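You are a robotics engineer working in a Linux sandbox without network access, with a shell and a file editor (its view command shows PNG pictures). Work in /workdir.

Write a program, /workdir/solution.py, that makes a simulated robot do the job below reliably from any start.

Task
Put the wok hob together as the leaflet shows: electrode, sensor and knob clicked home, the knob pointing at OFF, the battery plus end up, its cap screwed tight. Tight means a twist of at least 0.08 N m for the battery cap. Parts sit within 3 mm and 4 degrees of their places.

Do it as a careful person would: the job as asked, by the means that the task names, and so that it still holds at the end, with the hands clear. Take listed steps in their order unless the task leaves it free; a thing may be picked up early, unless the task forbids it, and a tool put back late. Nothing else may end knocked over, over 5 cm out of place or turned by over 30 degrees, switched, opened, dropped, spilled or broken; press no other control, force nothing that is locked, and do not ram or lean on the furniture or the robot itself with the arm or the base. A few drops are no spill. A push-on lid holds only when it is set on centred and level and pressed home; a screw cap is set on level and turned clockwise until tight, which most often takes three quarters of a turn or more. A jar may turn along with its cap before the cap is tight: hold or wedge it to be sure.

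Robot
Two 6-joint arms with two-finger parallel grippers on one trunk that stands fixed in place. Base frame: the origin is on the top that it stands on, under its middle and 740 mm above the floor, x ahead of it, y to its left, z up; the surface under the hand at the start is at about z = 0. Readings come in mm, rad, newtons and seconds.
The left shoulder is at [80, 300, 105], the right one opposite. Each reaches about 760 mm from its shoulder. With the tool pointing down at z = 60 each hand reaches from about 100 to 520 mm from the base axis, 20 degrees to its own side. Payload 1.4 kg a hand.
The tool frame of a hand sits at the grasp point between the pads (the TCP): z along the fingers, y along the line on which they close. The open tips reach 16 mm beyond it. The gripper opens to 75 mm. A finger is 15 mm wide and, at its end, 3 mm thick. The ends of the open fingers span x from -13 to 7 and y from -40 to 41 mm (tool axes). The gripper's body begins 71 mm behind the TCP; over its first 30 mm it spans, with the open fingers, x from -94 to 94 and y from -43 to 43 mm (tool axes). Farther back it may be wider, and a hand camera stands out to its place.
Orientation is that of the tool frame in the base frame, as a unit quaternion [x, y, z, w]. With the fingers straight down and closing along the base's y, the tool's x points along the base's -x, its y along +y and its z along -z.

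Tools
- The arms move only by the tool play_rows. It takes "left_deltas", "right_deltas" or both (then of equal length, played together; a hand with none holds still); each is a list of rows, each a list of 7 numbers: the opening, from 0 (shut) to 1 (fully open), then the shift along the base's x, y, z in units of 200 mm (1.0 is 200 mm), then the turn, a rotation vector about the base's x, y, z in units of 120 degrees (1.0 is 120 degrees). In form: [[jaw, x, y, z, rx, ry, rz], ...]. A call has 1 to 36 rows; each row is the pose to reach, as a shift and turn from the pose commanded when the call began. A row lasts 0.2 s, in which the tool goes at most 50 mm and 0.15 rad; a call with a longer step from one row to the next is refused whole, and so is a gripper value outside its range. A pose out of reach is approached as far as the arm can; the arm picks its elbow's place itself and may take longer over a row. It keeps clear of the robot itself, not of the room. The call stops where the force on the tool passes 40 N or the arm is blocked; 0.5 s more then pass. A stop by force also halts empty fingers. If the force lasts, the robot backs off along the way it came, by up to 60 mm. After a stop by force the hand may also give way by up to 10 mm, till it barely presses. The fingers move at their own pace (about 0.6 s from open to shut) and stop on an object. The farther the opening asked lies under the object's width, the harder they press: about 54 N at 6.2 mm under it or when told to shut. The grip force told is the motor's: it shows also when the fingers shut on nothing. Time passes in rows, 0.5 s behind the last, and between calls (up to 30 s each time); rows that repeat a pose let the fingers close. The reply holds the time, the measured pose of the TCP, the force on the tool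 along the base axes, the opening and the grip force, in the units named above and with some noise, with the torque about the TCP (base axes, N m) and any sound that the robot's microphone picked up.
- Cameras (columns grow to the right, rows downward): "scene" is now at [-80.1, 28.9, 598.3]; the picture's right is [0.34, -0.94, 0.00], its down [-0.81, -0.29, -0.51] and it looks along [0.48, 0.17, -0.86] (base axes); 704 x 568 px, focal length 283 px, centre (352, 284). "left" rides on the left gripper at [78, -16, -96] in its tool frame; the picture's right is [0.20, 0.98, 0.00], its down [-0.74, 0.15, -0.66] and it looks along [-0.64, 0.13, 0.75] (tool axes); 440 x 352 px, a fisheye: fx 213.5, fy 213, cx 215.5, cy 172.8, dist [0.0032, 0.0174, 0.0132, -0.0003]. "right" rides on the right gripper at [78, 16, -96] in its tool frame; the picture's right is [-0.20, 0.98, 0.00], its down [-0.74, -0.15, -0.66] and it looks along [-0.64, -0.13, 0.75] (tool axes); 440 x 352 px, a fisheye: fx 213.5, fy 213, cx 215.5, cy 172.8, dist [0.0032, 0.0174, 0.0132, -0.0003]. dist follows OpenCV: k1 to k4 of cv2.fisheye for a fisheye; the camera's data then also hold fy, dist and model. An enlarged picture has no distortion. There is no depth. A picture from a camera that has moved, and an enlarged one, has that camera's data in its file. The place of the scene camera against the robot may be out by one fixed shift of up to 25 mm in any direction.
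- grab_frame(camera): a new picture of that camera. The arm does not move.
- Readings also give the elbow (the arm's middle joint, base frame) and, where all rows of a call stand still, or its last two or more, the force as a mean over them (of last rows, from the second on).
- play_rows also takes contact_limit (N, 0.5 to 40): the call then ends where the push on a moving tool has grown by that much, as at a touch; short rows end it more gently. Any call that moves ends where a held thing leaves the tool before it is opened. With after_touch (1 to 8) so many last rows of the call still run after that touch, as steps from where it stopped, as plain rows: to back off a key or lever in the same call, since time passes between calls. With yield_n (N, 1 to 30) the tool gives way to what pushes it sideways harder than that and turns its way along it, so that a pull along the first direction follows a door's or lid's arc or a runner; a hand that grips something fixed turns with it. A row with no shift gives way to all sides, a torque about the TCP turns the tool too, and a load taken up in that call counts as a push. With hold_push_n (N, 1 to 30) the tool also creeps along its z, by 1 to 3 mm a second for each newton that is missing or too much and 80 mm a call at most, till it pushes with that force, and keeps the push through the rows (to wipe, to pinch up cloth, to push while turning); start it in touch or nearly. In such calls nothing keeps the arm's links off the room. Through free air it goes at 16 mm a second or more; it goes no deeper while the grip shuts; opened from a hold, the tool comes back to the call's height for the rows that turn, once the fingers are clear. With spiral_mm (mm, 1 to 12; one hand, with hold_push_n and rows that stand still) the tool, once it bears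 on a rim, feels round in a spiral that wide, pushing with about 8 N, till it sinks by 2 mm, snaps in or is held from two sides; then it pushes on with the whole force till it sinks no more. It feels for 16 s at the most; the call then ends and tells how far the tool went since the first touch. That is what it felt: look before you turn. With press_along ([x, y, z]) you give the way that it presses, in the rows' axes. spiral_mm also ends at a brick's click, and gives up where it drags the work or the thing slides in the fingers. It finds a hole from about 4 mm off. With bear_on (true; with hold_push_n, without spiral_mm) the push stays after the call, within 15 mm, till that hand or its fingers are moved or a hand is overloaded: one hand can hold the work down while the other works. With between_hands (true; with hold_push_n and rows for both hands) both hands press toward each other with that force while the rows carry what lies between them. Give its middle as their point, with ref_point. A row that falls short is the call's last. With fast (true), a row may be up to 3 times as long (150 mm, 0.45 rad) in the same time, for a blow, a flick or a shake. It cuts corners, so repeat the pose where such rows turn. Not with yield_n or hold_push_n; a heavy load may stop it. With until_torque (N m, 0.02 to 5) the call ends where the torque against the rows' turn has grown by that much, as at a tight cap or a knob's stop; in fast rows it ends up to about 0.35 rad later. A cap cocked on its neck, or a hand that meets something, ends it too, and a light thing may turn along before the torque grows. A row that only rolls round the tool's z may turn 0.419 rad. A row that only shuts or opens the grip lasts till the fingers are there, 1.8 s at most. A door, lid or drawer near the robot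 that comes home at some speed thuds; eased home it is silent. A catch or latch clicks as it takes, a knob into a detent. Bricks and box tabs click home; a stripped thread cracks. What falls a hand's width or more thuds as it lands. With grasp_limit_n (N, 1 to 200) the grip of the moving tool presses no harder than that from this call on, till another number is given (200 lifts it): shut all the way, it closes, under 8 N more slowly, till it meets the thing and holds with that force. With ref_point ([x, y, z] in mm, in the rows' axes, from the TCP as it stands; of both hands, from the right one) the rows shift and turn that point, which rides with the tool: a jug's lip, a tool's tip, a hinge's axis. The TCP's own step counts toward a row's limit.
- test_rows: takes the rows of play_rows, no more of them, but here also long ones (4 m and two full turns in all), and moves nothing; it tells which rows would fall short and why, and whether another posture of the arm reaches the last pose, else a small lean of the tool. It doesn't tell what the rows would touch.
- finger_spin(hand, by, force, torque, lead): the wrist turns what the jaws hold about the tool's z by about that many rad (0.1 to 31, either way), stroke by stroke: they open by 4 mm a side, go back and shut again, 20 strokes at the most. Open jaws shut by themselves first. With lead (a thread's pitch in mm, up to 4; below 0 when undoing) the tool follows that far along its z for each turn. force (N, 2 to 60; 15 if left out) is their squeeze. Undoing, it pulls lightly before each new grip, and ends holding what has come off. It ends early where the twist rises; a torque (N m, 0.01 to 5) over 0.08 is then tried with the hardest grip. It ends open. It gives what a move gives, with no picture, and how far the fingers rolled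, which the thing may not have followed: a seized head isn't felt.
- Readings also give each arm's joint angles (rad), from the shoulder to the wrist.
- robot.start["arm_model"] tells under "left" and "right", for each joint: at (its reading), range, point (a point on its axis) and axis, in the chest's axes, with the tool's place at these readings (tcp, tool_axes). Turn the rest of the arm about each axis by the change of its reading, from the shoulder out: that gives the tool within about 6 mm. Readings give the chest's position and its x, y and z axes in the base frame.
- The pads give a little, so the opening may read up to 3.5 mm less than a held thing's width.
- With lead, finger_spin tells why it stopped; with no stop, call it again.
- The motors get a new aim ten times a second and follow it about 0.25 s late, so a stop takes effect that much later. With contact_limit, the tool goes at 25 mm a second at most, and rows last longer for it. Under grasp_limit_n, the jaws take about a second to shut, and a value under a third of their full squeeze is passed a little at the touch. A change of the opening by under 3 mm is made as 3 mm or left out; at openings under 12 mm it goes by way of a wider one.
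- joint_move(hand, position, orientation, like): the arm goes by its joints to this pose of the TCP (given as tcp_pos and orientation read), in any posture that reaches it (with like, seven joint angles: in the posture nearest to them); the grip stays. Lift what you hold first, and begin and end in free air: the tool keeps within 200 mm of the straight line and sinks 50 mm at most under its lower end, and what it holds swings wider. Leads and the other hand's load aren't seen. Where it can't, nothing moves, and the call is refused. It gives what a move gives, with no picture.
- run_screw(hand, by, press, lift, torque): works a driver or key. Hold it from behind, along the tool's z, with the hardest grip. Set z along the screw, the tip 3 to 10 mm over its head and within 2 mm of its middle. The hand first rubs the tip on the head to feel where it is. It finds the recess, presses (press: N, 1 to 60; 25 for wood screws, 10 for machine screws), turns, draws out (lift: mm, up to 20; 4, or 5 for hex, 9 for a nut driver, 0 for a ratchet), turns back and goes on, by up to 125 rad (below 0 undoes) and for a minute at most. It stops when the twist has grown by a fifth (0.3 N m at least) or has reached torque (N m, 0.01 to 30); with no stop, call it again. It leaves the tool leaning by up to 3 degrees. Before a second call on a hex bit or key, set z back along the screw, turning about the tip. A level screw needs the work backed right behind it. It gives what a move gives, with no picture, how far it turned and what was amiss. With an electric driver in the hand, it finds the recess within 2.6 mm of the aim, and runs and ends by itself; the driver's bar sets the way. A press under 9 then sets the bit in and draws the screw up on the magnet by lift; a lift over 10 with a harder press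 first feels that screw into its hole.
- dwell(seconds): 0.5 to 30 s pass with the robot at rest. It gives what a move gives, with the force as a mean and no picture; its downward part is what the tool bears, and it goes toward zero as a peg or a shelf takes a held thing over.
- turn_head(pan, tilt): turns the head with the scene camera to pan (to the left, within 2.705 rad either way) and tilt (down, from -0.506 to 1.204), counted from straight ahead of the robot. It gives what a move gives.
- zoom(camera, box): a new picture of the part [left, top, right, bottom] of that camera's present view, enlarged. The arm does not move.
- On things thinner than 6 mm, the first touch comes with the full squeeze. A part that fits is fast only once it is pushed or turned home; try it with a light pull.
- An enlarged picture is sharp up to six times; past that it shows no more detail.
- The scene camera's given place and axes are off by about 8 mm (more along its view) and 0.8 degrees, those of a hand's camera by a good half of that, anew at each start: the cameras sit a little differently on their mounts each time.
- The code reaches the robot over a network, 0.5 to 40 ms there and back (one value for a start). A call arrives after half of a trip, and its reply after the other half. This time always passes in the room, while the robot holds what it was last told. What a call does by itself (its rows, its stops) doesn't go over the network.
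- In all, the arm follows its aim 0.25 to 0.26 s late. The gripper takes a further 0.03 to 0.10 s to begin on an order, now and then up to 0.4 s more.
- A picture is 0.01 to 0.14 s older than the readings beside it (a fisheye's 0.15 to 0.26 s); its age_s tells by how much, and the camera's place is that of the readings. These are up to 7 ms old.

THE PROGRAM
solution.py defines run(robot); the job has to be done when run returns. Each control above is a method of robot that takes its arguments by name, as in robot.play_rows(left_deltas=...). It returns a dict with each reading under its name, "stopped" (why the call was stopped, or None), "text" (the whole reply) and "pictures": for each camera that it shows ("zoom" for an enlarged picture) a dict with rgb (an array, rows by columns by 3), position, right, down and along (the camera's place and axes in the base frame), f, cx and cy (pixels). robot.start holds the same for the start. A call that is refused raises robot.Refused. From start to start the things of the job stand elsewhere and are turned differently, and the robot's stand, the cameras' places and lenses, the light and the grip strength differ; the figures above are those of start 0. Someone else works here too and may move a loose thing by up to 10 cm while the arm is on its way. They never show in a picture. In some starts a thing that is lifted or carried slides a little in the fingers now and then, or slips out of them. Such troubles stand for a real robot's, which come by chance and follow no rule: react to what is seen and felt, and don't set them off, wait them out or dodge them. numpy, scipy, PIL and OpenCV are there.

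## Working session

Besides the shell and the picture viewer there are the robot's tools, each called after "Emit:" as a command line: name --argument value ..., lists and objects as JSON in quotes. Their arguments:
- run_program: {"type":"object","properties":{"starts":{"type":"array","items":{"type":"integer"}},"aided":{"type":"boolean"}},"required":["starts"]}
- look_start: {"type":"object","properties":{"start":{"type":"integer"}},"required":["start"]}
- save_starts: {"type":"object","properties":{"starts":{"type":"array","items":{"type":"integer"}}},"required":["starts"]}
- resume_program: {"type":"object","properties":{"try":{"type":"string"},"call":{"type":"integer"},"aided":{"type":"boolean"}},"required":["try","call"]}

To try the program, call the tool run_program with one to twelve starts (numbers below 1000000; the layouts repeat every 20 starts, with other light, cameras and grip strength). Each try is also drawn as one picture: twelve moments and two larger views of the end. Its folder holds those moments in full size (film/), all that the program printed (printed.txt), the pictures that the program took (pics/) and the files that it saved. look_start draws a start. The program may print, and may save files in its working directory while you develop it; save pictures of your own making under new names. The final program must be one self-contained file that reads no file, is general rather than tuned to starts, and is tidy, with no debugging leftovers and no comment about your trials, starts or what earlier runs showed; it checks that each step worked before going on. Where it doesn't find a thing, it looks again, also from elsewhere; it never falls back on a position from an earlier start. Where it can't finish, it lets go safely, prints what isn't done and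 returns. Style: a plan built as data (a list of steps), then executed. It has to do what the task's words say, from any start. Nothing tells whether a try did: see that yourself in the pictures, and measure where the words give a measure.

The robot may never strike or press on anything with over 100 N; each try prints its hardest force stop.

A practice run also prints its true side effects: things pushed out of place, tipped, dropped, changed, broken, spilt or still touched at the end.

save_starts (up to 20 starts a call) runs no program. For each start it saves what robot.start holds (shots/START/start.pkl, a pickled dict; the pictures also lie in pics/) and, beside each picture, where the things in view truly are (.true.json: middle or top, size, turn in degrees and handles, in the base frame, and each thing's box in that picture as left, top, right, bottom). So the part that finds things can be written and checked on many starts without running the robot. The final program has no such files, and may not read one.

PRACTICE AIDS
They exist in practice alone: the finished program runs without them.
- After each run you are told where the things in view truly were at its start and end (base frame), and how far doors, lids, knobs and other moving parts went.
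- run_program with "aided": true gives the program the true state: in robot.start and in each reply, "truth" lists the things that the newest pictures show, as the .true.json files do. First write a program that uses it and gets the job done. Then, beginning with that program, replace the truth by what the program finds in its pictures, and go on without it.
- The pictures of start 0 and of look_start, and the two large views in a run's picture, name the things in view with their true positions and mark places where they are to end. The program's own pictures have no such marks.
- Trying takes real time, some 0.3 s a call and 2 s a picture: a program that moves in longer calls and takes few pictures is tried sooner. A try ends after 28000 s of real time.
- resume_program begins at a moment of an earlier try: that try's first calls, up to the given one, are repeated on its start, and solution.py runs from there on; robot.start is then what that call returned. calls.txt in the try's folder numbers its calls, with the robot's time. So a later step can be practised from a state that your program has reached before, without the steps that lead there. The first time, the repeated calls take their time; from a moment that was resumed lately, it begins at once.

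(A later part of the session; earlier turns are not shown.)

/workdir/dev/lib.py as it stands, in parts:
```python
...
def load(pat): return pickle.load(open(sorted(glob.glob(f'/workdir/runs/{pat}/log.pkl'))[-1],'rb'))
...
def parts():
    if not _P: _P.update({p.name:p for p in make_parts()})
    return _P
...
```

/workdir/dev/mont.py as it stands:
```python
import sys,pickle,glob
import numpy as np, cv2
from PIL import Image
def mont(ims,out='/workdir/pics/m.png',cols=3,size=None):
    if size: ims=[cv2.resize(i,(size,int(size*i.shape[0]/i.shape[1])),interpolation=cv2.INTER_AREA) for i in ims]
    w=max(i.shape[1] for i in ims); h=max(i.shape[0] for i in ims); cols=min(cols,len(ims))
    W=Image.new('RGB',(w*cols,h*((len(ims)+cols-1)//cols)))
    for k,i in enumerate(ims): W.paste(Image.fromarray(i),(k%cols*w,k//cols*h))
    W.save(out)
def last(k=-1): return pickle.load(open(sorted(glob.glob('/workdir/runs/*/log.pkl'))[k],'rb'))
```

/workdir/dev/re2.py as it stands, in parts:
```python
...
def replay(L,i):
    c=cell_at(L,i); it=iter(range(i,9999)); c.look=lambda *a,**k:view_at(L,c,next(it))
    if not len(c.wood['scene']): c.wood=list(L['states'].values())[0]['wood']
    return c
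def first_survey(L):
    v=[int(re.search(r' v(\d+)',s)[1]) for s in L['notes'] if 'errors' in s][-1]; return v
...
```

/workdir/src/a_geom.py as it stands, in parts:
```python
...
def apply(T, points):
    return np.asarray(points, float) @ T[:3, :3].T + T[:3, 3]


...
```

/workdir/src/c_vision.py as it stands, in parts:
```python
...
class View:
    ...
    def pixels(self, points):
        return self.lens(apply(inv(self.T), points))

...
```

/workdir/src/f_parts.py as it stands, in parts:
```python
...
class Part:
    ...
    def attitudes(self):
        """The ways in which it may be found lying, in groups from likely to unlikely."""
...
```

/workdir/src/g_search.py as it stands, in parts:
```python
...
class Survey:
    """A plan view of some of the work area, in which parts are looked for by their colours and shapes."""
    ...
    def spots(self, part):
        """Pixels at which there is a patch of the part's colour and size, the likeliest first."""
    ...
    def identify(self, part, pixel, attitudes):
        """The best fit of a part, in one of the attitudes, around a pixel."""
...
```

```bash
cd /workdir; cat src/g_search.py
```

```text
# ---------------------------------------------------------------- searching for parts

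# Ranges of lightness, redness and blueness, as logarithms against the colour of the board's wood.
PAINTS = {'black': ((-3, -0.1), (-0.23, -0.08), (0.24, 0.45)), 'white': ((-0.1, 1.2), (-0.24, -0.12), (0.21, 0.38)),
          'brass': ((-0.8, 0.9), (-0.13, 0.2), (-0.65, -0.24)), 'copper': ((-0.9, 0.5), (0.15, 0.5), (-0.62, -0.06)),
          'green': ((-1, 0.3), (-0.95, -0.35), (-0.3, 0.1)), 'red': ((-1.3, -0.2), (0.55, 1.1), (0.08, 0.34)),
          'steel': ((-0.35, 0.5), (-0.2, -0.1), (0.175, 0.27))}
CLEAR_FIT, FAIR_FIT = 0.8, 0.6
WORK_AREA = np.array([(-330.0, -480), (210, 520)])


def likeness(rgb, wood, paint):
    """How much colours look like a paint, from 0 to 1."""
    r, g, b = np.moveaxis(np.log((rgb + 8) / np.float32(wood + 8)), -1, 0)
    result = 1
    for value, (low, high), soft in zip((g, r - g, b - g - 0.1 * np.minimum(g, 0)), PAINTS[paint], (0.2, 0.06, 0.04)):
        result = result * np.clip(1 + np.minimum(value - low, high - value) / soft, 0, 1)
    return result


class Survey:
    """A plan view of some of the work area, in which parts are looked for by their colours and shapes."""

    def __init__(self, cell, camera, around=None, radius=0, tile=200):
        low, high = WORK_AREA if around is None else np.clip([around[:2] - radius, around[:2] + radius], *WORK_AREA)
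        high = np.maximum(high, low + 40)
        middles = grid(low, high, np.ceil((high - low) / tile).astype(int)).reshape(-1, 2)
        views = [cell.look(camera, (*middle, 12), 0.62 * tile) for middle in middles]
        views = [view for view in views if view] or [cell.look(camera, apply(cell.camera_pose(camera), 100 * Z), 100)]
        self.view = view = stitch(views, low, high)
        self.cell, self.robot, wood = cell, views[0].robot, np.median(cell.wood[camera], 0)
        self.eye, self.small = view.T[:3, 3], view.shrunk(2)
        self.grain = grain(self.small)
        self.paints = {paint: likeness(self.small, wood, paint) * self.small.any(2) for paint in PAINTS}
        self.rays = view.rays(grid((0, 0), view.size, view.size // 4))
        x, y, _ = np.moveaxis(view.on_level(grid((0, 0), view.size, view.size // 4), 12), -1, 0)
        on_case = cast([(HOB[:1], cell.hob)], self.eye, self.rays.reshape(-1, 3))[1].reshape(x.shape) == 0
        self.unexplained = np.float32(on_case | (x < 160))
        self.explain(self.robot + cell.feet() + [(HOB[2:], cell.hob)] + cell.pieces())

    def explain(self, things):
        which = cast(things, self.eye, self.rays.reshape(-1, 3))[1].reshape(self.unexplained.shape)
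        self.unexplained *= cv2.erode(np.float32(which < 0), np.ones((3, 3)))

    def spots(self, part):
        """Pixels at which there is a patch of the part's colour and size, the likeliest first."""
        paint, n = part.solids[0].paint, int(part.reach / 2) + 5
        rays = unit(np.insert(grid((-2 * n - 1,) * 2, (2 * n + 1,) * 2, (2 * n + 1,) * 2), 2, -2000, axis=2))
        own = [i for i, solid in enumerate(part.solids) if solid.paint == paint]
        shadow = np.mean([np.isin(cast([(part.solids, T @ spin @ pose(p=-part.middle))], 2000 * Z, rays.reshape(-1, 3))[1], own)
                          for T in part.attitudes()[0] for spin in turns(1 if part.round else 7)], 0).reshape(rays.shape[:2])
        kernel = np.float32(shadow / shadow.sum() - (shadow == 0) / (shadow == 0).sum())
        patches = cv2.resize(self.paints[paint], self.unexplained.shape[::-1], interpolation=cv2.INTER_AREA)
        score = cv2.filter2D(patches * self.unexplained, -1, kernel, borderType=cv2.BORDER_CONSTANT)
        return [4 * p + 2 for p in peaks(score, int(4 + part.reach / 3))[:int(2 + 110 / part.reach)] if score[p[1], p[0]] > 0.15]

    def overlap(self, part, T, blockers, reach):
        """How well the part's colours cover those in the picture, for each shift up to reach, and how much of it shows."""
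        corners = self.view.pixels(apply(T, part.hull))
        pixels = grid(corners.min(0) - 16, corners.max(0) + 16, [int(26 + part.reach / 4)] * 2).reshape(-1, 2)
        rays = self.view.rays(pixels)
        depth, which = cast([(part.solids, T)], self.eye, rays)
        shows = (depth < cast(blockers, self.eye, rays)[0]) & self.view.shows(pixels)
        paints = np.array([s.paint for s in part.solids])[which]
        around = (which < 0) & (sample(self.unexplained, pixels[None] / 4)[0] > 0.5)
        right, area = np.zeros((2, 2 * reach + 1, 2 * reach + 1))
        for paint in sorted({s.paint for s in part.solids}):
            own, main = shows & (paints == paint), paint == part.solids[0].paint
            right += shifted_sums(self.paints[paint], pixels[own] / 2, np.full(own.sum(), 2 - main), reach)
            area += own.sum() * (2 - main)
            if main or paint == 'copper':
                area += shifted_sums(self.paints[paint], pixels[around] / 2, np.full(around.sum(), 0.7), reach)
        return right / np.maximum(area, 1), shows.sum() / max((which >= 0).sum(), 1)

    def trace(self, part, T, blockers):
        C = inv(self.view.T)
        return Trace(self.view, part.solids, C @ T, [(s, C @ P) for s, P in blockers])

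    def slide(self, part, T, blockers, reach):
        """The best match, and the pose with it, as a part at T is shifted by up to reach mm."""
        score = self.overlap(part, T, blockers, reach)[0]
        score *= 0.3 + np.maximum(self.trace(part, T, blockers).agreement(self.grain, 2, reach), 0)
        centre = apply(T, part.middle)
        there = self.view.on_level(self.view.pixels(centre) + 2 * (peaks(score, 1)[0] - reach), centre[2])
        return score.max(), moved(T, there - centre)

    def grounded(self, part, T):
        """The pose along the line of sight at which the part rests on what is under it."""
        centre = apply(T, part.middle)
        way = unit(self.eye - centre)
        shifts = np.outer(np.arange(-40, 60, 0.5), way)
        points = apply(T, np.vstack([part.points, part.hull])) + shifts[:, None]
        room = np.minimum(distance(self.cell.things([part]) + [(UNDER_BOARD, WORLD)], points, 3), points[..., 2]).min(1)
        free = (room[:-1] > -0.2) | ((room[:-1] > -2) & (room[1:] < room[:-1] + 0.03))
        return moved(T, shifts[free.argmax()]) if free.any() else T

    def refine(self, part, T, blockers, sunk=False):
        """How well the part fits the picture near T, from 0 to 1, and its pose there."""
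        C = inv(self.view.T)
        lean = 1 if abs(T[2, 2]) > 0.999 else 3 if abs(T[2, 2]) < 0.01 else 12
        for reaches in ((8, 5), (4, 3)):
            about = pose(p=apply(T, part.middle))
            sight = Sight(self.view, part.solids, lambda x: C @ about @ nudge(x) @ inv(about) @ T,
                          lambda x: [(s, C @ P) for s, P in blockers])
            fit = fit_edges([sight], np.r_[[1 if sunk else 5] * 2, 0.3, lean * DEG, lean * DEG, 12 * DEG], reaches=reaches)
            T = self.view.T @ sight.place(fit.x)
            T = T if sunk else self.grounded(part, T)
        colour, seen = self.overlap(part, T, blockers, 0)
        trace = self.trace(part, T, blockers)
        borne = trace.support() - 0.5
        edges = 0.5 + borne @ np.where(trace.outline, 1, 0.5) / max(trace.outline.sum(), 20)
        favour = 0.06 * sunk + 0.05 * (T[2, 2] < -0.99) - 0.003 * lean     # for poses that plainer ones can mimic
        return edges * min(1, colour.item() + 0.15) * np.clip(3 * seen - 0.8, 0, 1) + favour, T

    def identify(self, part, pixel, attitudes):
        """The best fit of a part, in one of the attitudes, around a pixel."""
        ray, blockers = self.view.rays(pixel), self.cell.things([part])
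        ground = self.eye[2] + ray[2] * min(cast(blockers, self.eye, ray[None])[0][0], -self.eye[2] / ray[2])
        blockers = [([s], P) for solids, P in blockers + self.robot for s in solids
                    if norm(np.cross(apply(P, s.centre) - self.eye, ray)) < s.reach + part.reach + 15]
        tries = []
        for T in attitudes:
            height = ground - apply(T, part.hull - part.middle)[:, 2].min()
            T = moved(T, self.view.on_level(pixel, height)) @ pose(p=-part.middle)
            tries.append(self.slide(part, T, blockers, int(7 + part.reach / 5)))
        nests = [pose(p=hole) for hole in HOLDER_HOLES if part.radius < 8] + [part.seat] * (part.seat is not None)
        fits = [self.refine(part, T, blockers, sunk=True) for T in nests
                if norm(self.view.pixels(apply(T, part.middle)) - pixel) < 30]
        for _, T in sorted((t for t in tries if t[0] > 0.22), key=first, reverse=True)[:3]:
            if not part.round:
                T = max((self.slide(part, T @ spin, blockers, 4) for spin in turns(20 * part.symmetry)[:20]), key=first)[1]
            if abs(T[2, 2]) < 0.9:
                T = max((self.slide(part, moved(T, turn=Z * yaw * DEG), blockers, 4) for yaw in (-8, 0, 8)), key=first)[1]
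            fits.append(self.refine(part, T, blockers))
        return max(fits, key=first, default=(0.0, None))

    def find(self, parts, least):
        """Gives a pose to each of the parts that the view shows; the clearest cases are settled first."""
        best = {part: (0.0, None) for part in parts}

        def accept(part, enough):
            quality, T = best[part]
            if quality > 0 and np.mean(distance(self.cell.pieces(), apply(T, part.points), 5) < 2) > 0.5:
                best[part] = 0.0, None
            elif quality > enough:
                part.T = part.tidy(T)
                self.explain([(part.solids, T)])
                note('found', part.name, group, quality, part.centre, np.arccos(T[2, 2]) / DEG, 'true', _true(part.name))  # dev

        for group in range(3):
            for part in sorted((p for p in parts if p.T is None), key=lambda p: -p.reach):
                for attitudes, pixel in itertools.product(part.attitudes()[group:group + 1], self.spots(part)):
                    if best[part][0] <= CLEAR_FIT:
                        best[part] = max(best[part], self.identify(part, pixel, attitudes), key=first)
                accept(part, CLEAR_FIT)
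        for part in sorted((p for p in parts if p.T is None), key=lambda p: -best[p][0]):
            accept(part, least)

    def misses(self, part):
        """Whether the place where the part was is in plain view and the part isn't there."""
        colour, seen = self.overlap(part, part.T, self.cell.things([part]) + self.robot, 2)
        return seen > 0.9 and colour.max() < 0.45


def lookouts(cell, near):
    """Brings the hands' cameras over the work area, first where the head camera doesn't see, and surveys from there."""
    points = np.insert(grid((-300, -410), (150, 450), (18, 34)).reshape(-1, 2), 2, 14, axis=1)
    eye, parked = cell.lenses['scene'].T[:3, 3], [thing for arm in cell.arms.values() for thing in arm.bulk()]
    points = points[distance(cell.things() + parked + cell.feet(), points + 20 * Z, 20) > 12]
    hidden = cast(cell.things() + parked, eye, unit(points - eye))[0] < norm(points - eye, axis=1)
    urge = (hidden * np.where(points[:, 0] < -130, 1, 0.3) + 0.01) * (1 + 5 * sum(norm(points - p, axis=1) < 130 for p in near))
    close = norm(points[:, None] - points, axis=2) < 85
    while urge.any():
        group = close[np.argmax(close @ urge)]
        target, urge[group] = np.average(points[group], 0, urge[group]), 0
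        for arm in sorted(cell.arms.values(), key=lambda a: norm(apply(a.base(), a.foot) - target)):
            cell.park(cell.other(arm))
            options = cell.viewpoints(arm, target, (240, 290), (55, 70, 85), 110)
            eyes = (arm.frames(options)[6] @ arm.mount())[:, :3, 3]
            costs = norm(options - arm.q, axis=1) / 10 - unit(eyes - target)[:, 2]
            q = next((q for q in options[np.argsort(costs)[:3]] if cell.route(arm, q, arm.opening)), None)
            if q is not None:
                cell.travel(arm, q)
                yield Survey(cell, arm.hand, target, 125, 125)
                break


def search(cell, parts, patience=99):
    """Looks for parts: near where they were, then everywhere with the arms away, then from so many lookouts."""
    near = [part.last_seen for part in parts if part.last_seen is not None]

    def surveys():
        for spot in near:
            yield Survey(cell, 'scene', spot, 190)
        for arm in cell.arms.values():
            cell.park(arm)
        yield Survey(cell, 'scene')
        yield from itertools.islice(lookouts(cell, near), patience)

    for number, survey in enumerate(surveys()):
        survey.find(parts, FAIR_FIT if number >= len(near) else CLEAR_FIT)
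        if all(part.T is not None for part in parts):
            return


def locate_hob(cell, widely):
    """How well the head camera makes out the hob, and the hob's pose."""
    view = cell.look('scene', apply(cell.hob, HOB[0].corners), 110 if widely else 15)
    C, middle, guesses, found = inv(view.T), apply(cell.hob, 72 * Z), [cell.hob], []
    blockers = [(s, C @ P) for s, P in view.robot + cell.pieces()]
    for yaw in range(-30, 31, 6) if widely else ():
        T = moved(cell.hob, turn=Z * yaw * DEG)
        shift, = Trace(view, HOB, C @ T).slides(120 * view.focal[0] / norm(middle - view.T[:3, 3]))
        guesses.append(moved(T, view.on_level(view.pixels(middle) + shift, 72) - middle))
    for T in guesses:
        sight = Sight(view, HOB, lambda x: C @ T @ nudge(x), lambda x: blockers)
        fit = fit_edges([sight], (10, 10, 0.001, 1e-6, 1e-6, 0.1), reaches=(10, 5, 3))
        found.append((fit.share * min(1, sum(fit.counts) / 80), T @ nudge(fit.x)))
    return max(found, key=first)


def follow_hob(cell):
    """Makes sure that the hob stands where it stood, or else gives it and its seated parts their new poses."""
    def shifted(T):
        return norm(apply(T, HOB[0].corners) - apply(cell.hob, HOB[0].corners), axis=1).max() > 1.5

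    share, T = locate_hob(cell, False)
    note('HOB', share, gap(WORLD, T) * [1, 1, 1, 57, 57, 57])  # dev
    if share < 0.6 or shifted(T):
        for arm in cell.arms.values():
            cell.park(arm)
        share, T = locate_hob(cell, True)
        note('HOB WIDE', share, gap(WORLD, T) * [1, 1, 1, 57, 57, 57])  # dev
        if share > 0.6 and shifted(T):
            before, cell.hob = cell.hob, T
            cell.hob = locate_hob(cell, False)[1]
            for part in (p for p in cell.parts.values() if p.seated):
                part.T = cell.hob @ inv(before) @ part.T


def review(cell):
    """Makes sure that the loose parts are still where they were seen, and finds those that aren't."""
    follow_hob(cell)
    survey, parts = Survey(cell, 'scene', tile=540), cell.parts.values()
    lost = [p for p in parts if p.T is None and p.last_seen is not None]
    gone = [p for p in parts if p.T is not None and not p.fast and survey.misses(p)
            and not (p.seated and (lost or confirmed(cell, p)))]
    seats = {part: part.T for part in gone if part.seated}
    for part in gone:
        note('GONE', part.name, part.centre, _true(part.name))  # dev
        part.lose()
    if gone:
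        search(cell, lost + gone, 3)
    for part in (p for p in seats if p.T is None):
        part.T, part.seated = seats[part], True
```

```bash
cd /workdir/dev; cat lib.py; head -40 ../runs/023_start28/notes.txt | cut -c1-220; cat sh2.py
```

```text
import glob,os,pickle,time
for _f in sorted(glob.glob('/workdir/src/[a-y]_*.py')): exec(compile(open(_f).read(),_f,'exec'))
from mont import mont
np.set_printoptions(precision=2,suppress=True,linewidth=200)
def load(pat): return pickle.load(open(sorted(glob.glob(f'/workdir/runs/{pat}/log.pkl'))[-1],'rb'))
def overlay(view,things,up=1,crop=None,blockers=(),col=(0,255,0)):
    im=cv2.resize(view.rgb.astype(np.uint8),None,fx=up,fy=up,interpolation=cv2.INTER_CUBIC)
    C=inv(view.T); al=[(s,C@T) for s,T in list(things)+list(blockers)]
    for s,T in things:
        t=Trace(view,s,C@T,al,spacing=4)
        if not len(t.at): continue
        ok=t.support()
        for (u,v),o in zip((t.at+.5)*up-.5,ok):
            u,v=int(round(u)),int(round(v)); im[v:v+1+(up>1),u:u+1+(up>1)]=col if o else (255,0,255)
    if crop is not None: im=im[int(crop[1]*up):int(crop[3]*up),int(crop[0]*up):int(crop[2]*up)]
    return im
def getview(L,i):
    d=L['views'][i]; p=dict(d['pic']); p['rgb']=cv2.imdecode(p['rgb'],1); v=View(p,d['cam']); v.T=d['T'].copy(); v.trim=d.get('trim',np.eye(4)); v.d=d; v.id=i; return v
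def img(L,i): return cv2.imdecode(L['views'][i]['pic']['rgb'],1)
def upright(v,im=None):
    im=v.rgb.astype(np.uint8) if im is None else im
    c=v.T[:3,3]+150*v.rays(v.size/2); d=v.pixels(c+Z)-v.pixels(c); a=np.degrees(np.arctan2(d[0],-d[1])); h,w=im.shape[:2]
    return cv2.warpAffine(im,cv2.getRotationMatrix2D((w/2,h/2),a,1),(w,h))
def ortho(v,o,ex,ey,xr,yr,s=5,step=10):
    xs=np.arange(xr[0],xr[1],1/s); ys=np.arange(yr[1],yr[0],-1/s)
    P=o+xs[None,:,None]*ex+ys[:,None,None]*ey
    im=sample(v.rgb,v.pixels(P)); im=(255*(im/255)**.7).astype(np.uint8); g=im.copy()
    for x in range(int(np.ceil(xr[0]/step))*step,xr[1],step): cv2.line(g,(int((x-xr[0])*s),0),(int((x-xr[0])*s),9999),(0,255,255),1)
    for y in range(int(np.ceil(yr[0]/step))*step,yr[1],step): cv2.line(g,(0,int((yr[1]-y)*s)),(9999,int((yr[1]-y)*s)),(0,255,255),1)
    im=cv2.addWeighted(im,.75,g,.25,0)
    for x in range(int(np.ceil(xr[0]/step))*step,xr[1],step): cv2.putText(im,str(x),(int((x-xr[0])*s)+1,10),0,.33,(255,255,0))
    for y in range(int(np.ceil(yr[0]/step))*step,yr[1],step): cv2.putText(im,str(y),(0,int((yr[1]-y)*s)-1),0,.33,(255,255,0))
    return im
_P={}
def parts():
    if not _P: _P.update({p.name:p for p in make_parts()})
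    return _P
def show(L,ids,size=400,cols=4,gamma=.7,over=True,up=True):
    ims=[]
    for i in ids:
        v=getview(L,i); th=[]
        if 'fit' in v.d and over: v.T=v.d['fitT']; th=[(parts()[v.d['fit'][0]].solids,v.d['fit'][1]),(HOB,WORLD)]
        im=overlay(v,th); im=(255*(im/255)**gamma).astype(np.uint8)
        if v.camera!='scene' and up and v.bend is None: im=upright(v,im)
        if v.camera=='scene': im=im[:,68:636]
        im=cv2.resize(im,(size,size*im.shape[0]//im.shape[1]),interpolation=cv2.INTER_AREA); cv2.putText(im,str(i),(2,14),0,.5,(255,255,0)); ims.append(im)
    mont(ims,cols=cols)
class Fake: pass
def cell_at(L,i):
    """cell as it was at view i"""
    r=Fake(); r.start=L['start']; c=Cell(r); d=L['views'][i]
    c.link.reading=[x['r'] for x in L['calls'][:d['call']] if 'left_tcp_pos' in x['r']][-1]
    for h,a in c.arms.items():
        a.errors,a.stand=d['arms'][h]['errors'],d['arms'][h]['stand']; a.trim=d['arms'][h]['tool']@inv(a.tool)
    st=[S for n,S in L.get('states',{}).items() if n<=d['call']]
    if st:
        S=st[-1]; c.wood=S['wood']; c.lenses['scene'].T=S['scene']
        for h,a in c.arms.items(): a.spread=S['arms'][h]['spread']
        for k,(T,ls,se) in S['parts'].items(): c.parts[k].seated=se
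    for k,T in d['parts'].items(): c.parts[k].T=T
    return c
def view_at(L,c,i):
    v=getview(L,i); v.robot=[t for a in c.arms.values() for t in a.bulk()]; _LOG['views']=L['views']; return v
[13s c5 v1] hob 0.96 [np.float64(0.5), np.float64(0.41), np.float64(0.47), np.float64(0.42), np.float64(0.39), np.float64(0.43), np.float64(0.95), np.float64(0.95), np.float64(0.94), np.float64(0.29), np.float64(0.25), n
[15s c7 v3] scene [0.96 0.88 0.91] [-0.74 -0.16 -0.36] [-0.01  0.07 -0.03] [376.01 128.4    0.  ]
[22s c10 v5] bearings left 0.91 [319.4 416.4] [21.09 -9.29 -6.18] [-2.5  -5.02  2.46]
[29s c13 v7] bearings left 0.89 [363.6 400.8] [15.82 -9.15 -3.48] [ 1.15 -0.57  1.09]
[35s c16 v9] bearings left 0.90 [359.2 374.4] [ 4.91 -6.42 -1.64] [-0.33 -0.04  0.44]
[38s c19 v11] bearings left 0.89 [332.8 458.6] [-0.29 -0.06 -0.72] [0.08 0.19 0.06]
[42s c22 v13] bearings left 0.91 [350.2 401.6] [-0.24 -0.1  -2.14] [-0.02  0.67  0.32]
[47s c25 v15] bearings left 0.91 [454.4 394.4] [ 1.03 -0.27  1.58] [-0.05 -0.04 -0.11]
[50s c28 v17] bearings left 0.89 [390.6 397.6] [1.67 0.83 0.68] [ 0.09 -0.18  0.21]
[50s c28 v17] errors [ -4.59 -10.62  -0.68] [-0.38 -0.93 -0.11  0.05  0.5  -0.59 -1.8   2.63 -3.36  0.04  0.05  0.01  0.28  0.64  0.24] [ 7.57 -3.69 -5.55] [-0.17 -0.16  0.43]
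[61s c32 v19] bearings right 0.84 [390.  430.2] [8.91 8.38 3.68] [ 0.16 -1.07  1.62]
[68s c35 v21] bearings right 0.84 [337.8 398.8] [9.21 4.63 2.78] [-0.42 -0.52  0.11]
[74s c38 v23] bearings right 0.87 [333.4 380.2] [1.91 6.02 4.27] [0.63 0.49 0.27]
[79s c41 v25] bearings right 0.82 [309.  393.4] [ 1.12 -0.99 -0.33] [ 0.09 -0.12  0.12]
[83s c44 v27] bearings right 0.90 [445.8 360.2] [-0.98 -0.95  0.1 ] [-0.15  0.14  0.03]
[86s c47 v29] bearings right 0.88 [413.  381.4] [-0.43  0.12  0.66] [0.03 0.12 0.04]
[89s c50 v31] bearings right 0.90 [357.2 371. ] [-0.75  1.39  0.59] [-0.12  0.05 -0.28]
[89s c50 v31] errors [ 7.26 -5.24  0.53] [-0.28 -0.47 -0.08 -0.04 -0.22  0.19  0.01 -0.7   1.85  0.04  0.04  0.02  0.3   0.39  0.27] [3.3  2.3  5.51] [ 0.   -0.07  0.31]
[109s c66 v46] found wok stand 0 0.86 [ 47.99 254.92  48.92] 0.13 true None
[110s c66 v46] found burner head 0 1.09 [  92.16 -205.24   31.93] 0.15 true None
[111s c66 v46] found ring cover 0 1.12 [ -35.69 -338.47   19.28] 0.20 true None
[112s c66 v46] found flame ring 0 1.12 [  92.55 -338.49   19.08] 0.06 true None
[114s c66 v46] found battery 0 0.92 [-201.98 -385.61   25.24] 1.10 true None
[114s c66 v46] found collar 0 1.21 [ -1.87 398.11  16.36] 179.74 true None
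[117s c66 v46] found knob 0 0.97 [-154.23  164.92   25.58] 0.55 true None
[117s c66 v46] found crown cover 0 1.11 [-133.08 -207.18   20.15] 0.06 true None
[120s c66 v46] found battery cap 0 0.98 [-174.12  316.94   12.58] 0.12 true None
[121s c66 v46] found sensor 0 0.92 [-154.64 -301.32   18.61] 89.23 true None
[123s c66 v46] found electrode 0 0.96 [ -89.02 -203.31   18.28] 89.28 true None
[162s c87 v62] STATE
[163s c88 v63] HOB 0.99 [ 0.06 -0.    0.   -0.   -0.    0.01]
[171s c90 v65] electrode cost 12.89 [('R', -82, 12.4, 0.8, [-235.0, -32.0, 6.0]), ('L', 68, 12.4, 0.9, '')]
[181s c93 v67] measure electrode [65, 66] 0.84 [148.  39.] [162.8  53. ] x [-0.    0.35  0.21] [ 0.75 -0.01  0.96] cam [0.26 0.15 0.49]
[181s c93 v67] true None [ -89.03 -202.96   18.5 ]
[183s c95 v67] settle 1 [-0.01  0.09  0.61] [0.09 0.16 0.01]
[188s c102 v67] settle 6 [0.17 0.2  0.86] [ 0.14 -0.28 -0.03]
[189s c103 v67] grip 11.20 56.30 [1.1, 0.2, -0.8]
[194s c106 v69] measure electrode [67, 68] 0.62 [71. 18.] [104.  32.] x [-0.15  0.21  0.08] [ 0.42 -0.01  0.13] cam [0.38 0.01 0.43]
[194s c106 v69] measure electrode [67, 68] 0.63 [72. 19.] [104.  32.] x [-0.   -0.08 -0.1 ] [-9.43  0.17  0.15] cam [0.26 0.08 0.3 ]
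[194s c106 v69] measure electrode [67, 68] 0.61 [71. 12.] [105.  24.] x [0.71 0.65 0.81] [10.19 -0.19  0.09] cam [-0.35  0.64  0.51]
from lib import *
import sys,lib
ims=[]; lib.mont=lambda i,cols: ims.extend(i)
size,cols=map(int,sys.argv[1:3])
for run,ids in zip(sys.argv[3::2],sys.argv[4::2]): show(load(run),eval(ids),size)
mont(ims,cols=cols)
```

```bash
cd /workdir; cat src/f_parts.py; cat src/y_dev.py
```

```text
# ---------------------------------------------------------------- the parts and the ways to hold them

ANY_PITCH = np.arange(-180, 180, 7.5)
STEEP_PITCH = np.arange(-7.5, 40, 7.5)


@dataclass
class Grip:
    """Where the pads may take a part: on a band of its height, width apart, with their middle at one of the spots."""
    width: float
    band: tuple
    spots: list = ()
    pitches: object = field(default_factory=lambda: ANY_PITCH)
    frames: tuple = (WORLD,)
    spare: float = 12.0
    cost: float = 0.0

    def holds(self):
        """The tool's poses in the part's frame, each with a cost.

        That grows as the line of contact gets shorter, and as the hand's camera comes to see the part end-on."""
        for spot, pitch, back in itertools.product(self.spots, self.pitches, (0, 1.2, 2.4, 3.6)):
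            T = pose(rot(Y * (180 - pitch) * DEG), spot) @ pose(p=-PAD - Z * back)
            line = apply(inv(T), [(spot[0], spot[1], z) for z in np.arange(*self.band, 0.25)])
            sides = FINGER[0].planes[(np.abs(FINGER[0].planes[:, 1]) < 0.1) & (FINGER[0].planes[:, 2] > -0.9)]
            contact = 0.25 * np.clip(-(line @ sides[:, :3].T + sides[:, 3]).max(1) / 3, 0, 1).sum()
            if contact > 2.5:
                for frame in self.frames:
                    yield frame @ T, self, self.cost + 8 / contact + max(0, 3 - abs(wrap(pitch + 37, 180)) / 10)


class Shoulder(Grip):
    """A grip on a part's thin top, the fingertips just over the band's foot: there they can press without sliding."""

    def holds(self):
        for pitch, frame in itertools.product(np.arange(-30, 76, 7.5), self.frames):
            T = frame @ pose(rot(Y * (180 - pitch) * DEG)) @ pose(p=-PAD)
            yield moved(T, Z * (self.band[0] + 1.5 - apply(T, FINGER[0].corners)[:, 2].min())), self, 0.0


def turns(count, first=0.0):
    return [pose(rot(Z * (first + 2 * np.pi * i / count))) for i in range(count)]


def by_ends(length):
    """The grip of a lying pin by its two ends, good for pulling it out of a tight spot."""
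    return Grip(length, (-3, 3), [(0, 0, 0)], np.arange(-30, 31, 15), (pose(rot(X * 90 * DEG), Z * length / 2),
                                                                     pose(rot(X * -90 * DEG), Z * length / 2)), cost=1.5)


@dataclass(eq=False)
class Part:
    name: str
    solids: list
    grips: list
    rests: tuple = (0, 90, 180)     # the tilts, in degrees, at which it may be put down
    symmetry: int = 24              # in how many turns about its axis it looks alike; 24 stands for round
    weight: float = 0.3
    shoulder: Shoulder = None
    reversible: bool = False        # alike either way up
    pivot: float = None             # the height about which it can be turned over and still show much the same outline
    T: object = None
    last_seen: object = None
    in_hand: object = None
    seat: object = None
    seated: bool = False
    fast: bool = False              # clicked home or screwed tight
    presses: int = 0
    attempts: int = 0

    def __post_init__(self):
        corners = np.vstack([s.skin(4) for s in self.solids])
        self.height, self.radius = corners[:, 2].max(), norm(corners[:, :2], axis=1).max()
        self.middle, self.reach = Z * self.height / 2, np.hypot(self.radius, self.height / 2)
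        self.points = skin(self.solids, max(4, self.reach / 6))
        self.hull = corners[ConvexHull(corners).vertices]
        self.spins = np.array(turns(self.symmetry))
        self.regular_holds = [hold for grip in self.grips for hold in grip.holds()]
        self.set_holds()

    def set_holds(self, more=()):
        poses, self.hold_grips, costs = zip(*self.regular_holds, *more)
        self.holds, self.hold_costs = np.array(poses), np.array(costs)

    @property
    def round(self):
        return self.symmetry == 24

    @property
    def centre(self):
        return apply(self.T, self.middle)

    def lose(self):
        self.last_seen, self.T, self.seated = self.centre, None, False

    def resting(self, spot, tilt, yaw):
        """Its pose when it rests with its middle over the spot."""
        T = pose(rot(Z * yaw) @ rot(Y * tilt), spot) @ pose(p=-self.middle)
        return moved(T, Z * (spot[2] - apply(T, self.hull)[:, 2].min()))

    def attitudes(self):
        """The ways in which it may be found lying, in groups from likely to unlikely."""
        def tilted(*tilts):
            return [T @ pose(rot(Y * tilt * DEG)) for tilt in tilts for T in turns(1 if tilt % 180 == 0 else 16)]

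        if self.height > 3 * self.radius:
            return tilted(0, 90, 180), tilted(68, 112, 45, 135)
        return tilted(0, 180), tilted(12, 28, 90), tilted(50, 150)

    def tidy(self, T):
        """The same pose, with a round part's meaningless turn set so that its y axis lies level."""
        if not self.round:
            return T
        if self.reversible and T[2, 2] < 0:
            T = T @ pose(rot(X * np.pi), 2 * self.middle)
        return pose(rot(Z * heading(T[:3, 2])) @ rot(Y * np.arccos(np.clip(T[2, 2], -1, 1))), T[:3, 3])


def make_parts():
    def wall(radius, height):
        return [(0, radius, height), (0, -radius, height)]

    return [Part('electrode', ELECTRODE, [Grip(12.4, (9, 25), [(0, 0, 17.5), (0, 0, 19)]), by_ends(35)], (90,),
                 shoulder=Shoulder(2.4, (29, 35))),
            Part('sensor', SENSOR, [Grip(13, (9, 22), [(0, 0, 16.5), (0, 0, 18)]), by_ends(37)], (90,),
                 shoulder=Shoulder(6, (22, 31))),
            Part('burner head', BURNER_HEAD, [Grip(32, (24, 39.5), [(0, 0, 33)], np.arange(-45, 61, 7.5))], (0,),
                 weight=1.7),
            Part('flame ring', FLAME_RING, [Grip(13.8, (0, 13.5), wall(41.2, 11.5), STEEP_PITCH, spare=14)], (0,),
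                 weight=1.8, reversible=True),
            Part('ring cover', RING_COVER, [Grip(20.8, (6.6, 13.8), wall(39.6, 11), STEEP_PITCH, spare=14)], (0,),
                 weight=1.5, pivot=10.5),
            Part('crown', CROWN, [Grip(38, (10, 21.4), [(0, 0, 15.5)])], pivot=16),
            Part('crown cover', CROWN_COVER, [Grip(42, (7, 14), [(0, 0, 10.5)])], pivot=10.5),
            Part('collar', COLLAR, [Grip(47.4, (0.5, 8.3), [(0, 0, 7), (0, 0, 2)])], (0,), reversible=True),
            Part('battery', BATTERY, [Grip(14, (0, 49), [(0, 0, 45), (0, 0, 48)]), by_ends(50.5)], (0, 90)),
            Part('knob', KNOB, [Grip(38, (0, 12), [(0, 0, 8)], frames=turns(24))], symmetry=1, pivot=6,
                 shoulder=Shoulder(11, (15, 26), frames=turns(2))),
            Part('battery cap', CAP, [Grip(30, (0, 23.5), [(0, 0, 14)])], pivot=12.5),
            Part('wok stand', WOK_STAND, [Grip(6.3, (62, 73.5), [(50, 0, 64), (-50, 0, 64)], np.arange(-15, 61, 7.5),
                                               turns(1, 45 * DEG), 14)], (0,), 4, weight=4.0)]


import time as _time, pickle as _pickle
_T0=_time.time(); _LOG=dict(calls=[],views=[],notes=[]); _CELL=[]
def note(*a):
    with np.printoptions(precision=2,suppress=True,linewidth=250):
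        s=' '.join(f'{x:.2f}' if isinstance(x,(float,np.floating)) else str(x) for x in a)
    s=f"[{_time.time()-_T0:.0f}s c{len(_LOG['calls'])} v{len(_LOG['views'])}] "+s
    _LOG['notes'].append(s)
    if _CELL: open('notes.txt','a').write(s+'\n')
    else: print(s)
def _hook():
    call,look,init=Link.call,Cell.look,Cell.__init__
    def call2(self,name,**kw):
        t=_time.time(); r=call(self,name,**kw)
        _LOG['calls'].append(dict(name=name,kw=kw,wall=_time.time()-t,r={k:v for k,v in r.items() if k!='pictures'}))
        if r.get('pictures'): self.lastpic=list(r['pictures'].values())[-1]
        if r.get('truth'): self.truth={**getattr(self,'truth',{}),**{t['name']:t for t in r['truth']}}
        extra=[l for l in r['text'].split('\n') if not l.startswith(('time','left_','right_','left joints','right joints','chest','head')) and 'times; it has' not in l and l!='taken' and 'stops so far' not in l and l.strip()]
        if extra or r.get('stopped'): note('   >',name,r.get('stopped'),extra)
        return r
    def look2(self,camera,*a,**kw):
        v=look(self,camera,*a,**kw)
        if v is not None:
            p=dict(self.link.lastpic); p['rgb']=cv2.imencode('.png',np.asarray(p['rgb']))[1]
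            v.id=len(_LOG['views'])
            _LOG['views'].append(dict(pic=p,cam=camera,T=v.T.copy(),trim=v.trim.copy(),call=len(_LOG['calls']),tag=getattr(self,'tag',''),parts={k:None if x.T is None else x.T.copy() for k,x in self.parts.items()},
              arms={h:dict(q=x.q,tool=x.tool,opening=x.opening,errors=x.errors.copy(),stand=x.stand,mount=x.mount(),load=x.load and (x.load.name,x.load.in_hand.copy())) for h,x in self.arms.items()}))
        return v
    def init2(self,robot):
        init(self,robot)
        if type(robot).__name__=='Robot': _CELL.append(self)
        _LOG['start']=robot.start; self.link.truth={t['name']:t for t in robot.start.get('truth') or []}
    Link.call,Cell.look,Cell.__init__=call2,look2,init2
_hook()
_NAMES={'spark electrode':'electrode','flame sensor':'sensor','burner head':'burner head','flame ring':'flame ring','ring cover':'ring cover','inner flame crown':'crown','inner flame cover':'crown cover','knob collar':'collar','hob battery':'battery','hob knob':'knob','battery cap':'battery cap','wok stand':'wok stand'}
def _true(name):
    tr=_CELL[0].link.truth if _CELL else {}
    k=[k for k,v in _NAMES.items() if v==name][0]
    if k not in tr: return None
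    W=np.array([372,[t for t in _LOG['start']['truth'] if t['name']=='flame ring'][0]['centre'][1]+338,0.])
    return np.array(tr[k]['centre'])-W,tr[k]['yaw'],tr[k]['tilt'],tr[k]['foot_top_z']
def _save():
    if _CELL: _LOG['fixes']={h:a.fixes for h,a in _CELL[0].arms.items()}
    note('wall in calls',sum(c['wall'] for c in _LOG['calls']),'cpu',_time.process_time())
    _pickle.dump(_LOG,open('log.pkl','wb'))
def _state(c,**more):
    return dict(arms={n:{k:_pickle.loads(_pickle.dumps(v)) for k,v in vars(a).items() if k in('errors','spread','stand','trim','bias','aim','jaw','told_mount')} for n,a in c.arms.items()},hob=c.hob,parts={n:(p.T,p.last_seen,p.seated) for n,p in c.parts.items()},scene=c.lenses['scene'].T,wood=c.wood,**more)
def _resume(robot,run,key='state',n=None):
    L=_pickle.load(open(f'/workdir/runs/{run}/log.pkl','rb')); S=L[key] if n is None else L[key][n]
    now=robot.start; robot.start=L['start']; c=Cell(robot)
    c.link.call('dwell',seconds=.5)
    for h,d in S['arms'].items(): vars(c.arms[h]).update(d)
    for k,(T,ih,se) in S['parts'].items(): p=c.parts[k]; p.T,p.last_seen,p.seated,p.fast=T,ih,se,se and k in('electrode','sensor','knob','battery cap')
    c.lenses['scene'].T=S['scene']; c.wood=S['wood']
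    return c,S
```

```bash
cd /workdir/dev; cat > d28.py <<'EOF'
from re2 import *
L=load('023_start28'); lib.note=lambda *a:None
c=replay(L,first_survey(L)); s=Survey(c,'scene')
p=c.parts['crown']
px=s.view.pixels(np.array([-202,-150,11.])); print('px',px,s.view.size)
print('spots',s.spots(p))
for A in p.attitudes()[0]:
    q,T=s.identify(p,px,[A]); print(q,None if T is None else apply(T,p.middle))
x,y=px.astype(int); r=120
im=s.view.rgb.astype(np.uint8)
def crop(a,k): 
    a=cv2.resize(a,None,fx=k,fy=k,interpolation=cv2.INTER_NEAREST); a=a[max(y-r,0):y+r,max(x-r,0):x+r]
    if a.ndim==2: a=np.repeat((255*a)[...,None],3,2)
    return cv2.resize(a.astype(np.uint8),(400,400))
mont([crop(im,1),crop(s.paints['brass'],2),crop(s.unexplained,4),cv2.resize(im,(400,400))],cols=4)
EOF
python d28.py
```

```text
px [1340.92  814.07] [2000 1080]
spots [array([1786,  130]), array([1730,  118]), array([1682,  266]), array([1342,  814]), array([1642,  690])]
0.49271577462023525 [-202.44 -150.12   11.41]
0.2596243130442596 [-203.59 -150.54   11.  ]
```

View /workdir/pics/m.png

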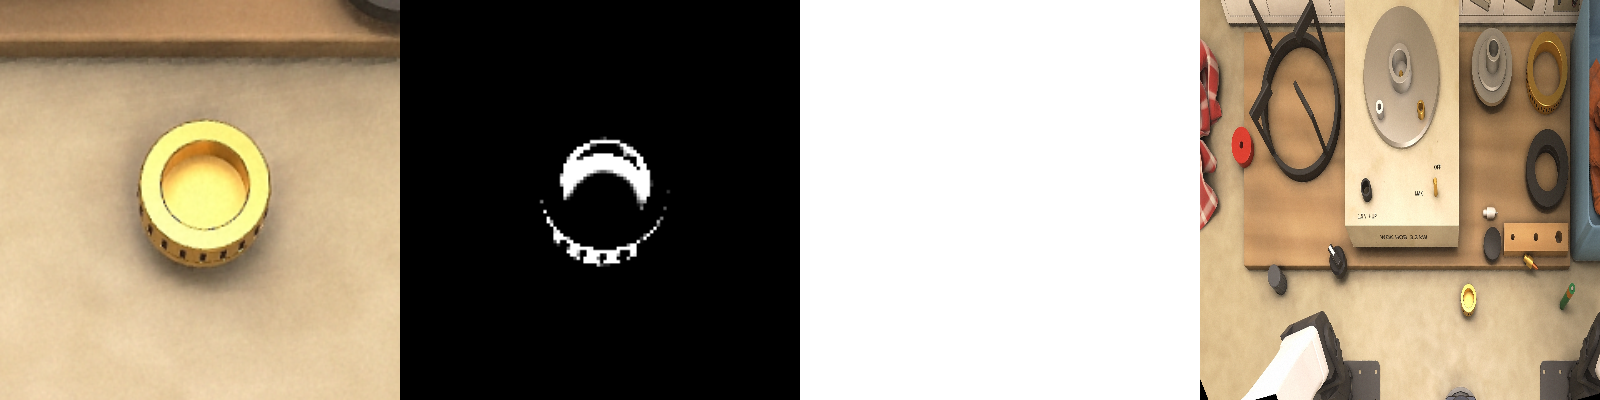

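```bash
cd /workdir/dev; cat >> d28.py <<'EOF'
wood=np.median(c.wood['scene'],0); print('wood',wood)
def f(rgb):
    r,g,b=np.log((rgb+8)/(wood+8)); return np.array([g,r-g,b-g-.1*min(g,0)])
for dx,dy in [(0,0),(0,-10),(0,25),(-30,-10),(35,-10),(0,-40),(0,-30),(0,40),(-80,0),(80,50),(0,100)]:
    v=s.view.rgb[y+dy-1:y+dy+2,x+dx-1:x+dx+2].mean((0,1)); print(dx,dy,v,f(v))
EOF
python d28.py; grep -n "crown" ../runs/023_start28/notes.txt | cut -c1-200 | head -20; cat ../src/j_main.py
```

```text
px [1340.92  814.07] [2000 1080]
spots [array([1786,  130]), array([1730,  118]), array([1682,  266]), array([1342,  814]), array([1642,  690])]
0.49271577462023525 [-202.44 -150.12   11.41]
0.2596243130442596 [-203.59 -150.54   11.  ]
wood [151.8  117.86  81.09]
0 0 [253.75 253.77 151.44] [ 0.73 -0.24 -0.15]
0 -10 [253.51 252.43 142.76] [ 0.73 -0.23 -0.2 ]
0 25 [253.87 253.68 170.72] [ 0.73 -0.24 -0.04]
-30 -10 [254.4  254.78 160.56] [ 0.74 -0.24 -0.1 ]
35 -10 [254.53 251.38 138.72] [ 0.72 -0.23 -0.22]
0 -40 [253.97 247.12 132.49] [ 0.71 -0.21 -0.25]
0 -30 [198.74 121.22  33.02] [ 0.03  0.23 -0.8 ]
0 40 [119.66  92.61  57.8 ] [-0.22 -0.   -0.06]
-80 0 [224.61 197.33 158.  ] [ 0.49 -0.11  0.13]
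80 50 [218.84 191.33 148.44] [ 0.46 -0.11  0.1 ]
0 100 [232.21 205.15 165.21] [ 0.53 -0.12  0.14]
26:[117s c66 v46] found crown cover 0 1.11 [-133.08 -207.18   20.15] 0.06 true None
368:[1119s c685 v302] TROUBLE the crown is not to be found
371:[1295s c829 v412] TROUBLE the crown is not to be found
374:[1464s c973 v522] TROUBLE the crown is not to be found
# ---------------------------------------------------------------- the plan

PLAN = [Step('electrode', WHITE_SOCKET, height=79, depth=9, rise=29, fixing='click'),
        Step('sensor', BRASS_SOCKET, height=79, depth=9, rise=29, fixing='click'),
        Step('burner head', BURNER, height=79.7, depth=12.3, rise=34),
        Step('flame ring', BURNER, height=98, depth=5, rise=42),
        Step('ring cover', BURNER, height=105.5, depth=7, rise=35),
        Step('crown', BURNER, height=110, depth=10, rise=30, into='burner head'),
        Step('crown cover', BURNER, height=125, depth=7, rise=27, into='crown'),
        Step('collar', SPINDLE, height=72, depth=22, rise=42),
        Step('battery', WELL, height=42, depth=41, rise=60, drop=2),
        Step('knob', SPINDLE, height=82, depth=12.5, rise=33, fixing='click'),
        Step('battery cap', WELL, height=73, depth=10.4, rise=42, fixing='screw'),
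        Step('wok stand', BURNER, height=72, depth=6, rise=88)]
ATTEMPTS = 12


def attempt(cell, step):
    """Brings a step's part to its seat, or to a place from which it can be taken there."""
    part = cell.parts[step.part]
    part.seat, part.attempts = step.seat(cell), part.attempts + 1
    if part.T is None:
        search(cell, [part])
    if part.T is None:
        part.attempts += ATTEMPTS // 3
        raise Trouble(f'the {part.name} is not to be found')
    if not step.is_done(cell):
        press = part.shoulder and step.is_in(cell) and plan_press(cell, part, step.stop(cell))
        Handling(cell, step, press or plan_carry(cell, part, step.stop(cell))).run()
    part.seated = step.is_done(cell)


def assemble(cell):
    cell.raise_arms()
    cell.find_hob()
    for arm in cell.arms.values():
        cell.calibrate(arm)
        cell.park(arm)
    search(cell, list(cell.parts.values()), 4)
    work(cell)  # dev
def work(cell):  # dev
    while True:
        _LOG.setdefault('states', {})[len(_LOG['calls'])] = _state(cell); note('STATE')  # dev
        with suppress(Trouble):
            review(cell)
        step = next((step for step in PLAN if not cell.parts[step.part].seated), None)
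        if step is None or cell.parts[step.part].attempts >= ATTEMPTS:
            return
        try:
            attempt(cell, step)
        except Trouble as trouble:
            note('TROUBLE', trouble)  # dev
            print(f'{step.part}: {trouble}')


def run(robot):
    cell = Cell(robot)
    try:
        assemble(cell)
    except Trouble as trouble:
        print(trouble)
    finally:  # dev
        _save()  # dev
    for arm in cell.arms.values():
        with suppress(Trouble):
            cell.park(arm)
    left = [step.part for step in PLAN if not cell.parts[step.part].seated]
    print('Not done: ' + ', '.join(left) if left else 'The hob is assembled.')
```

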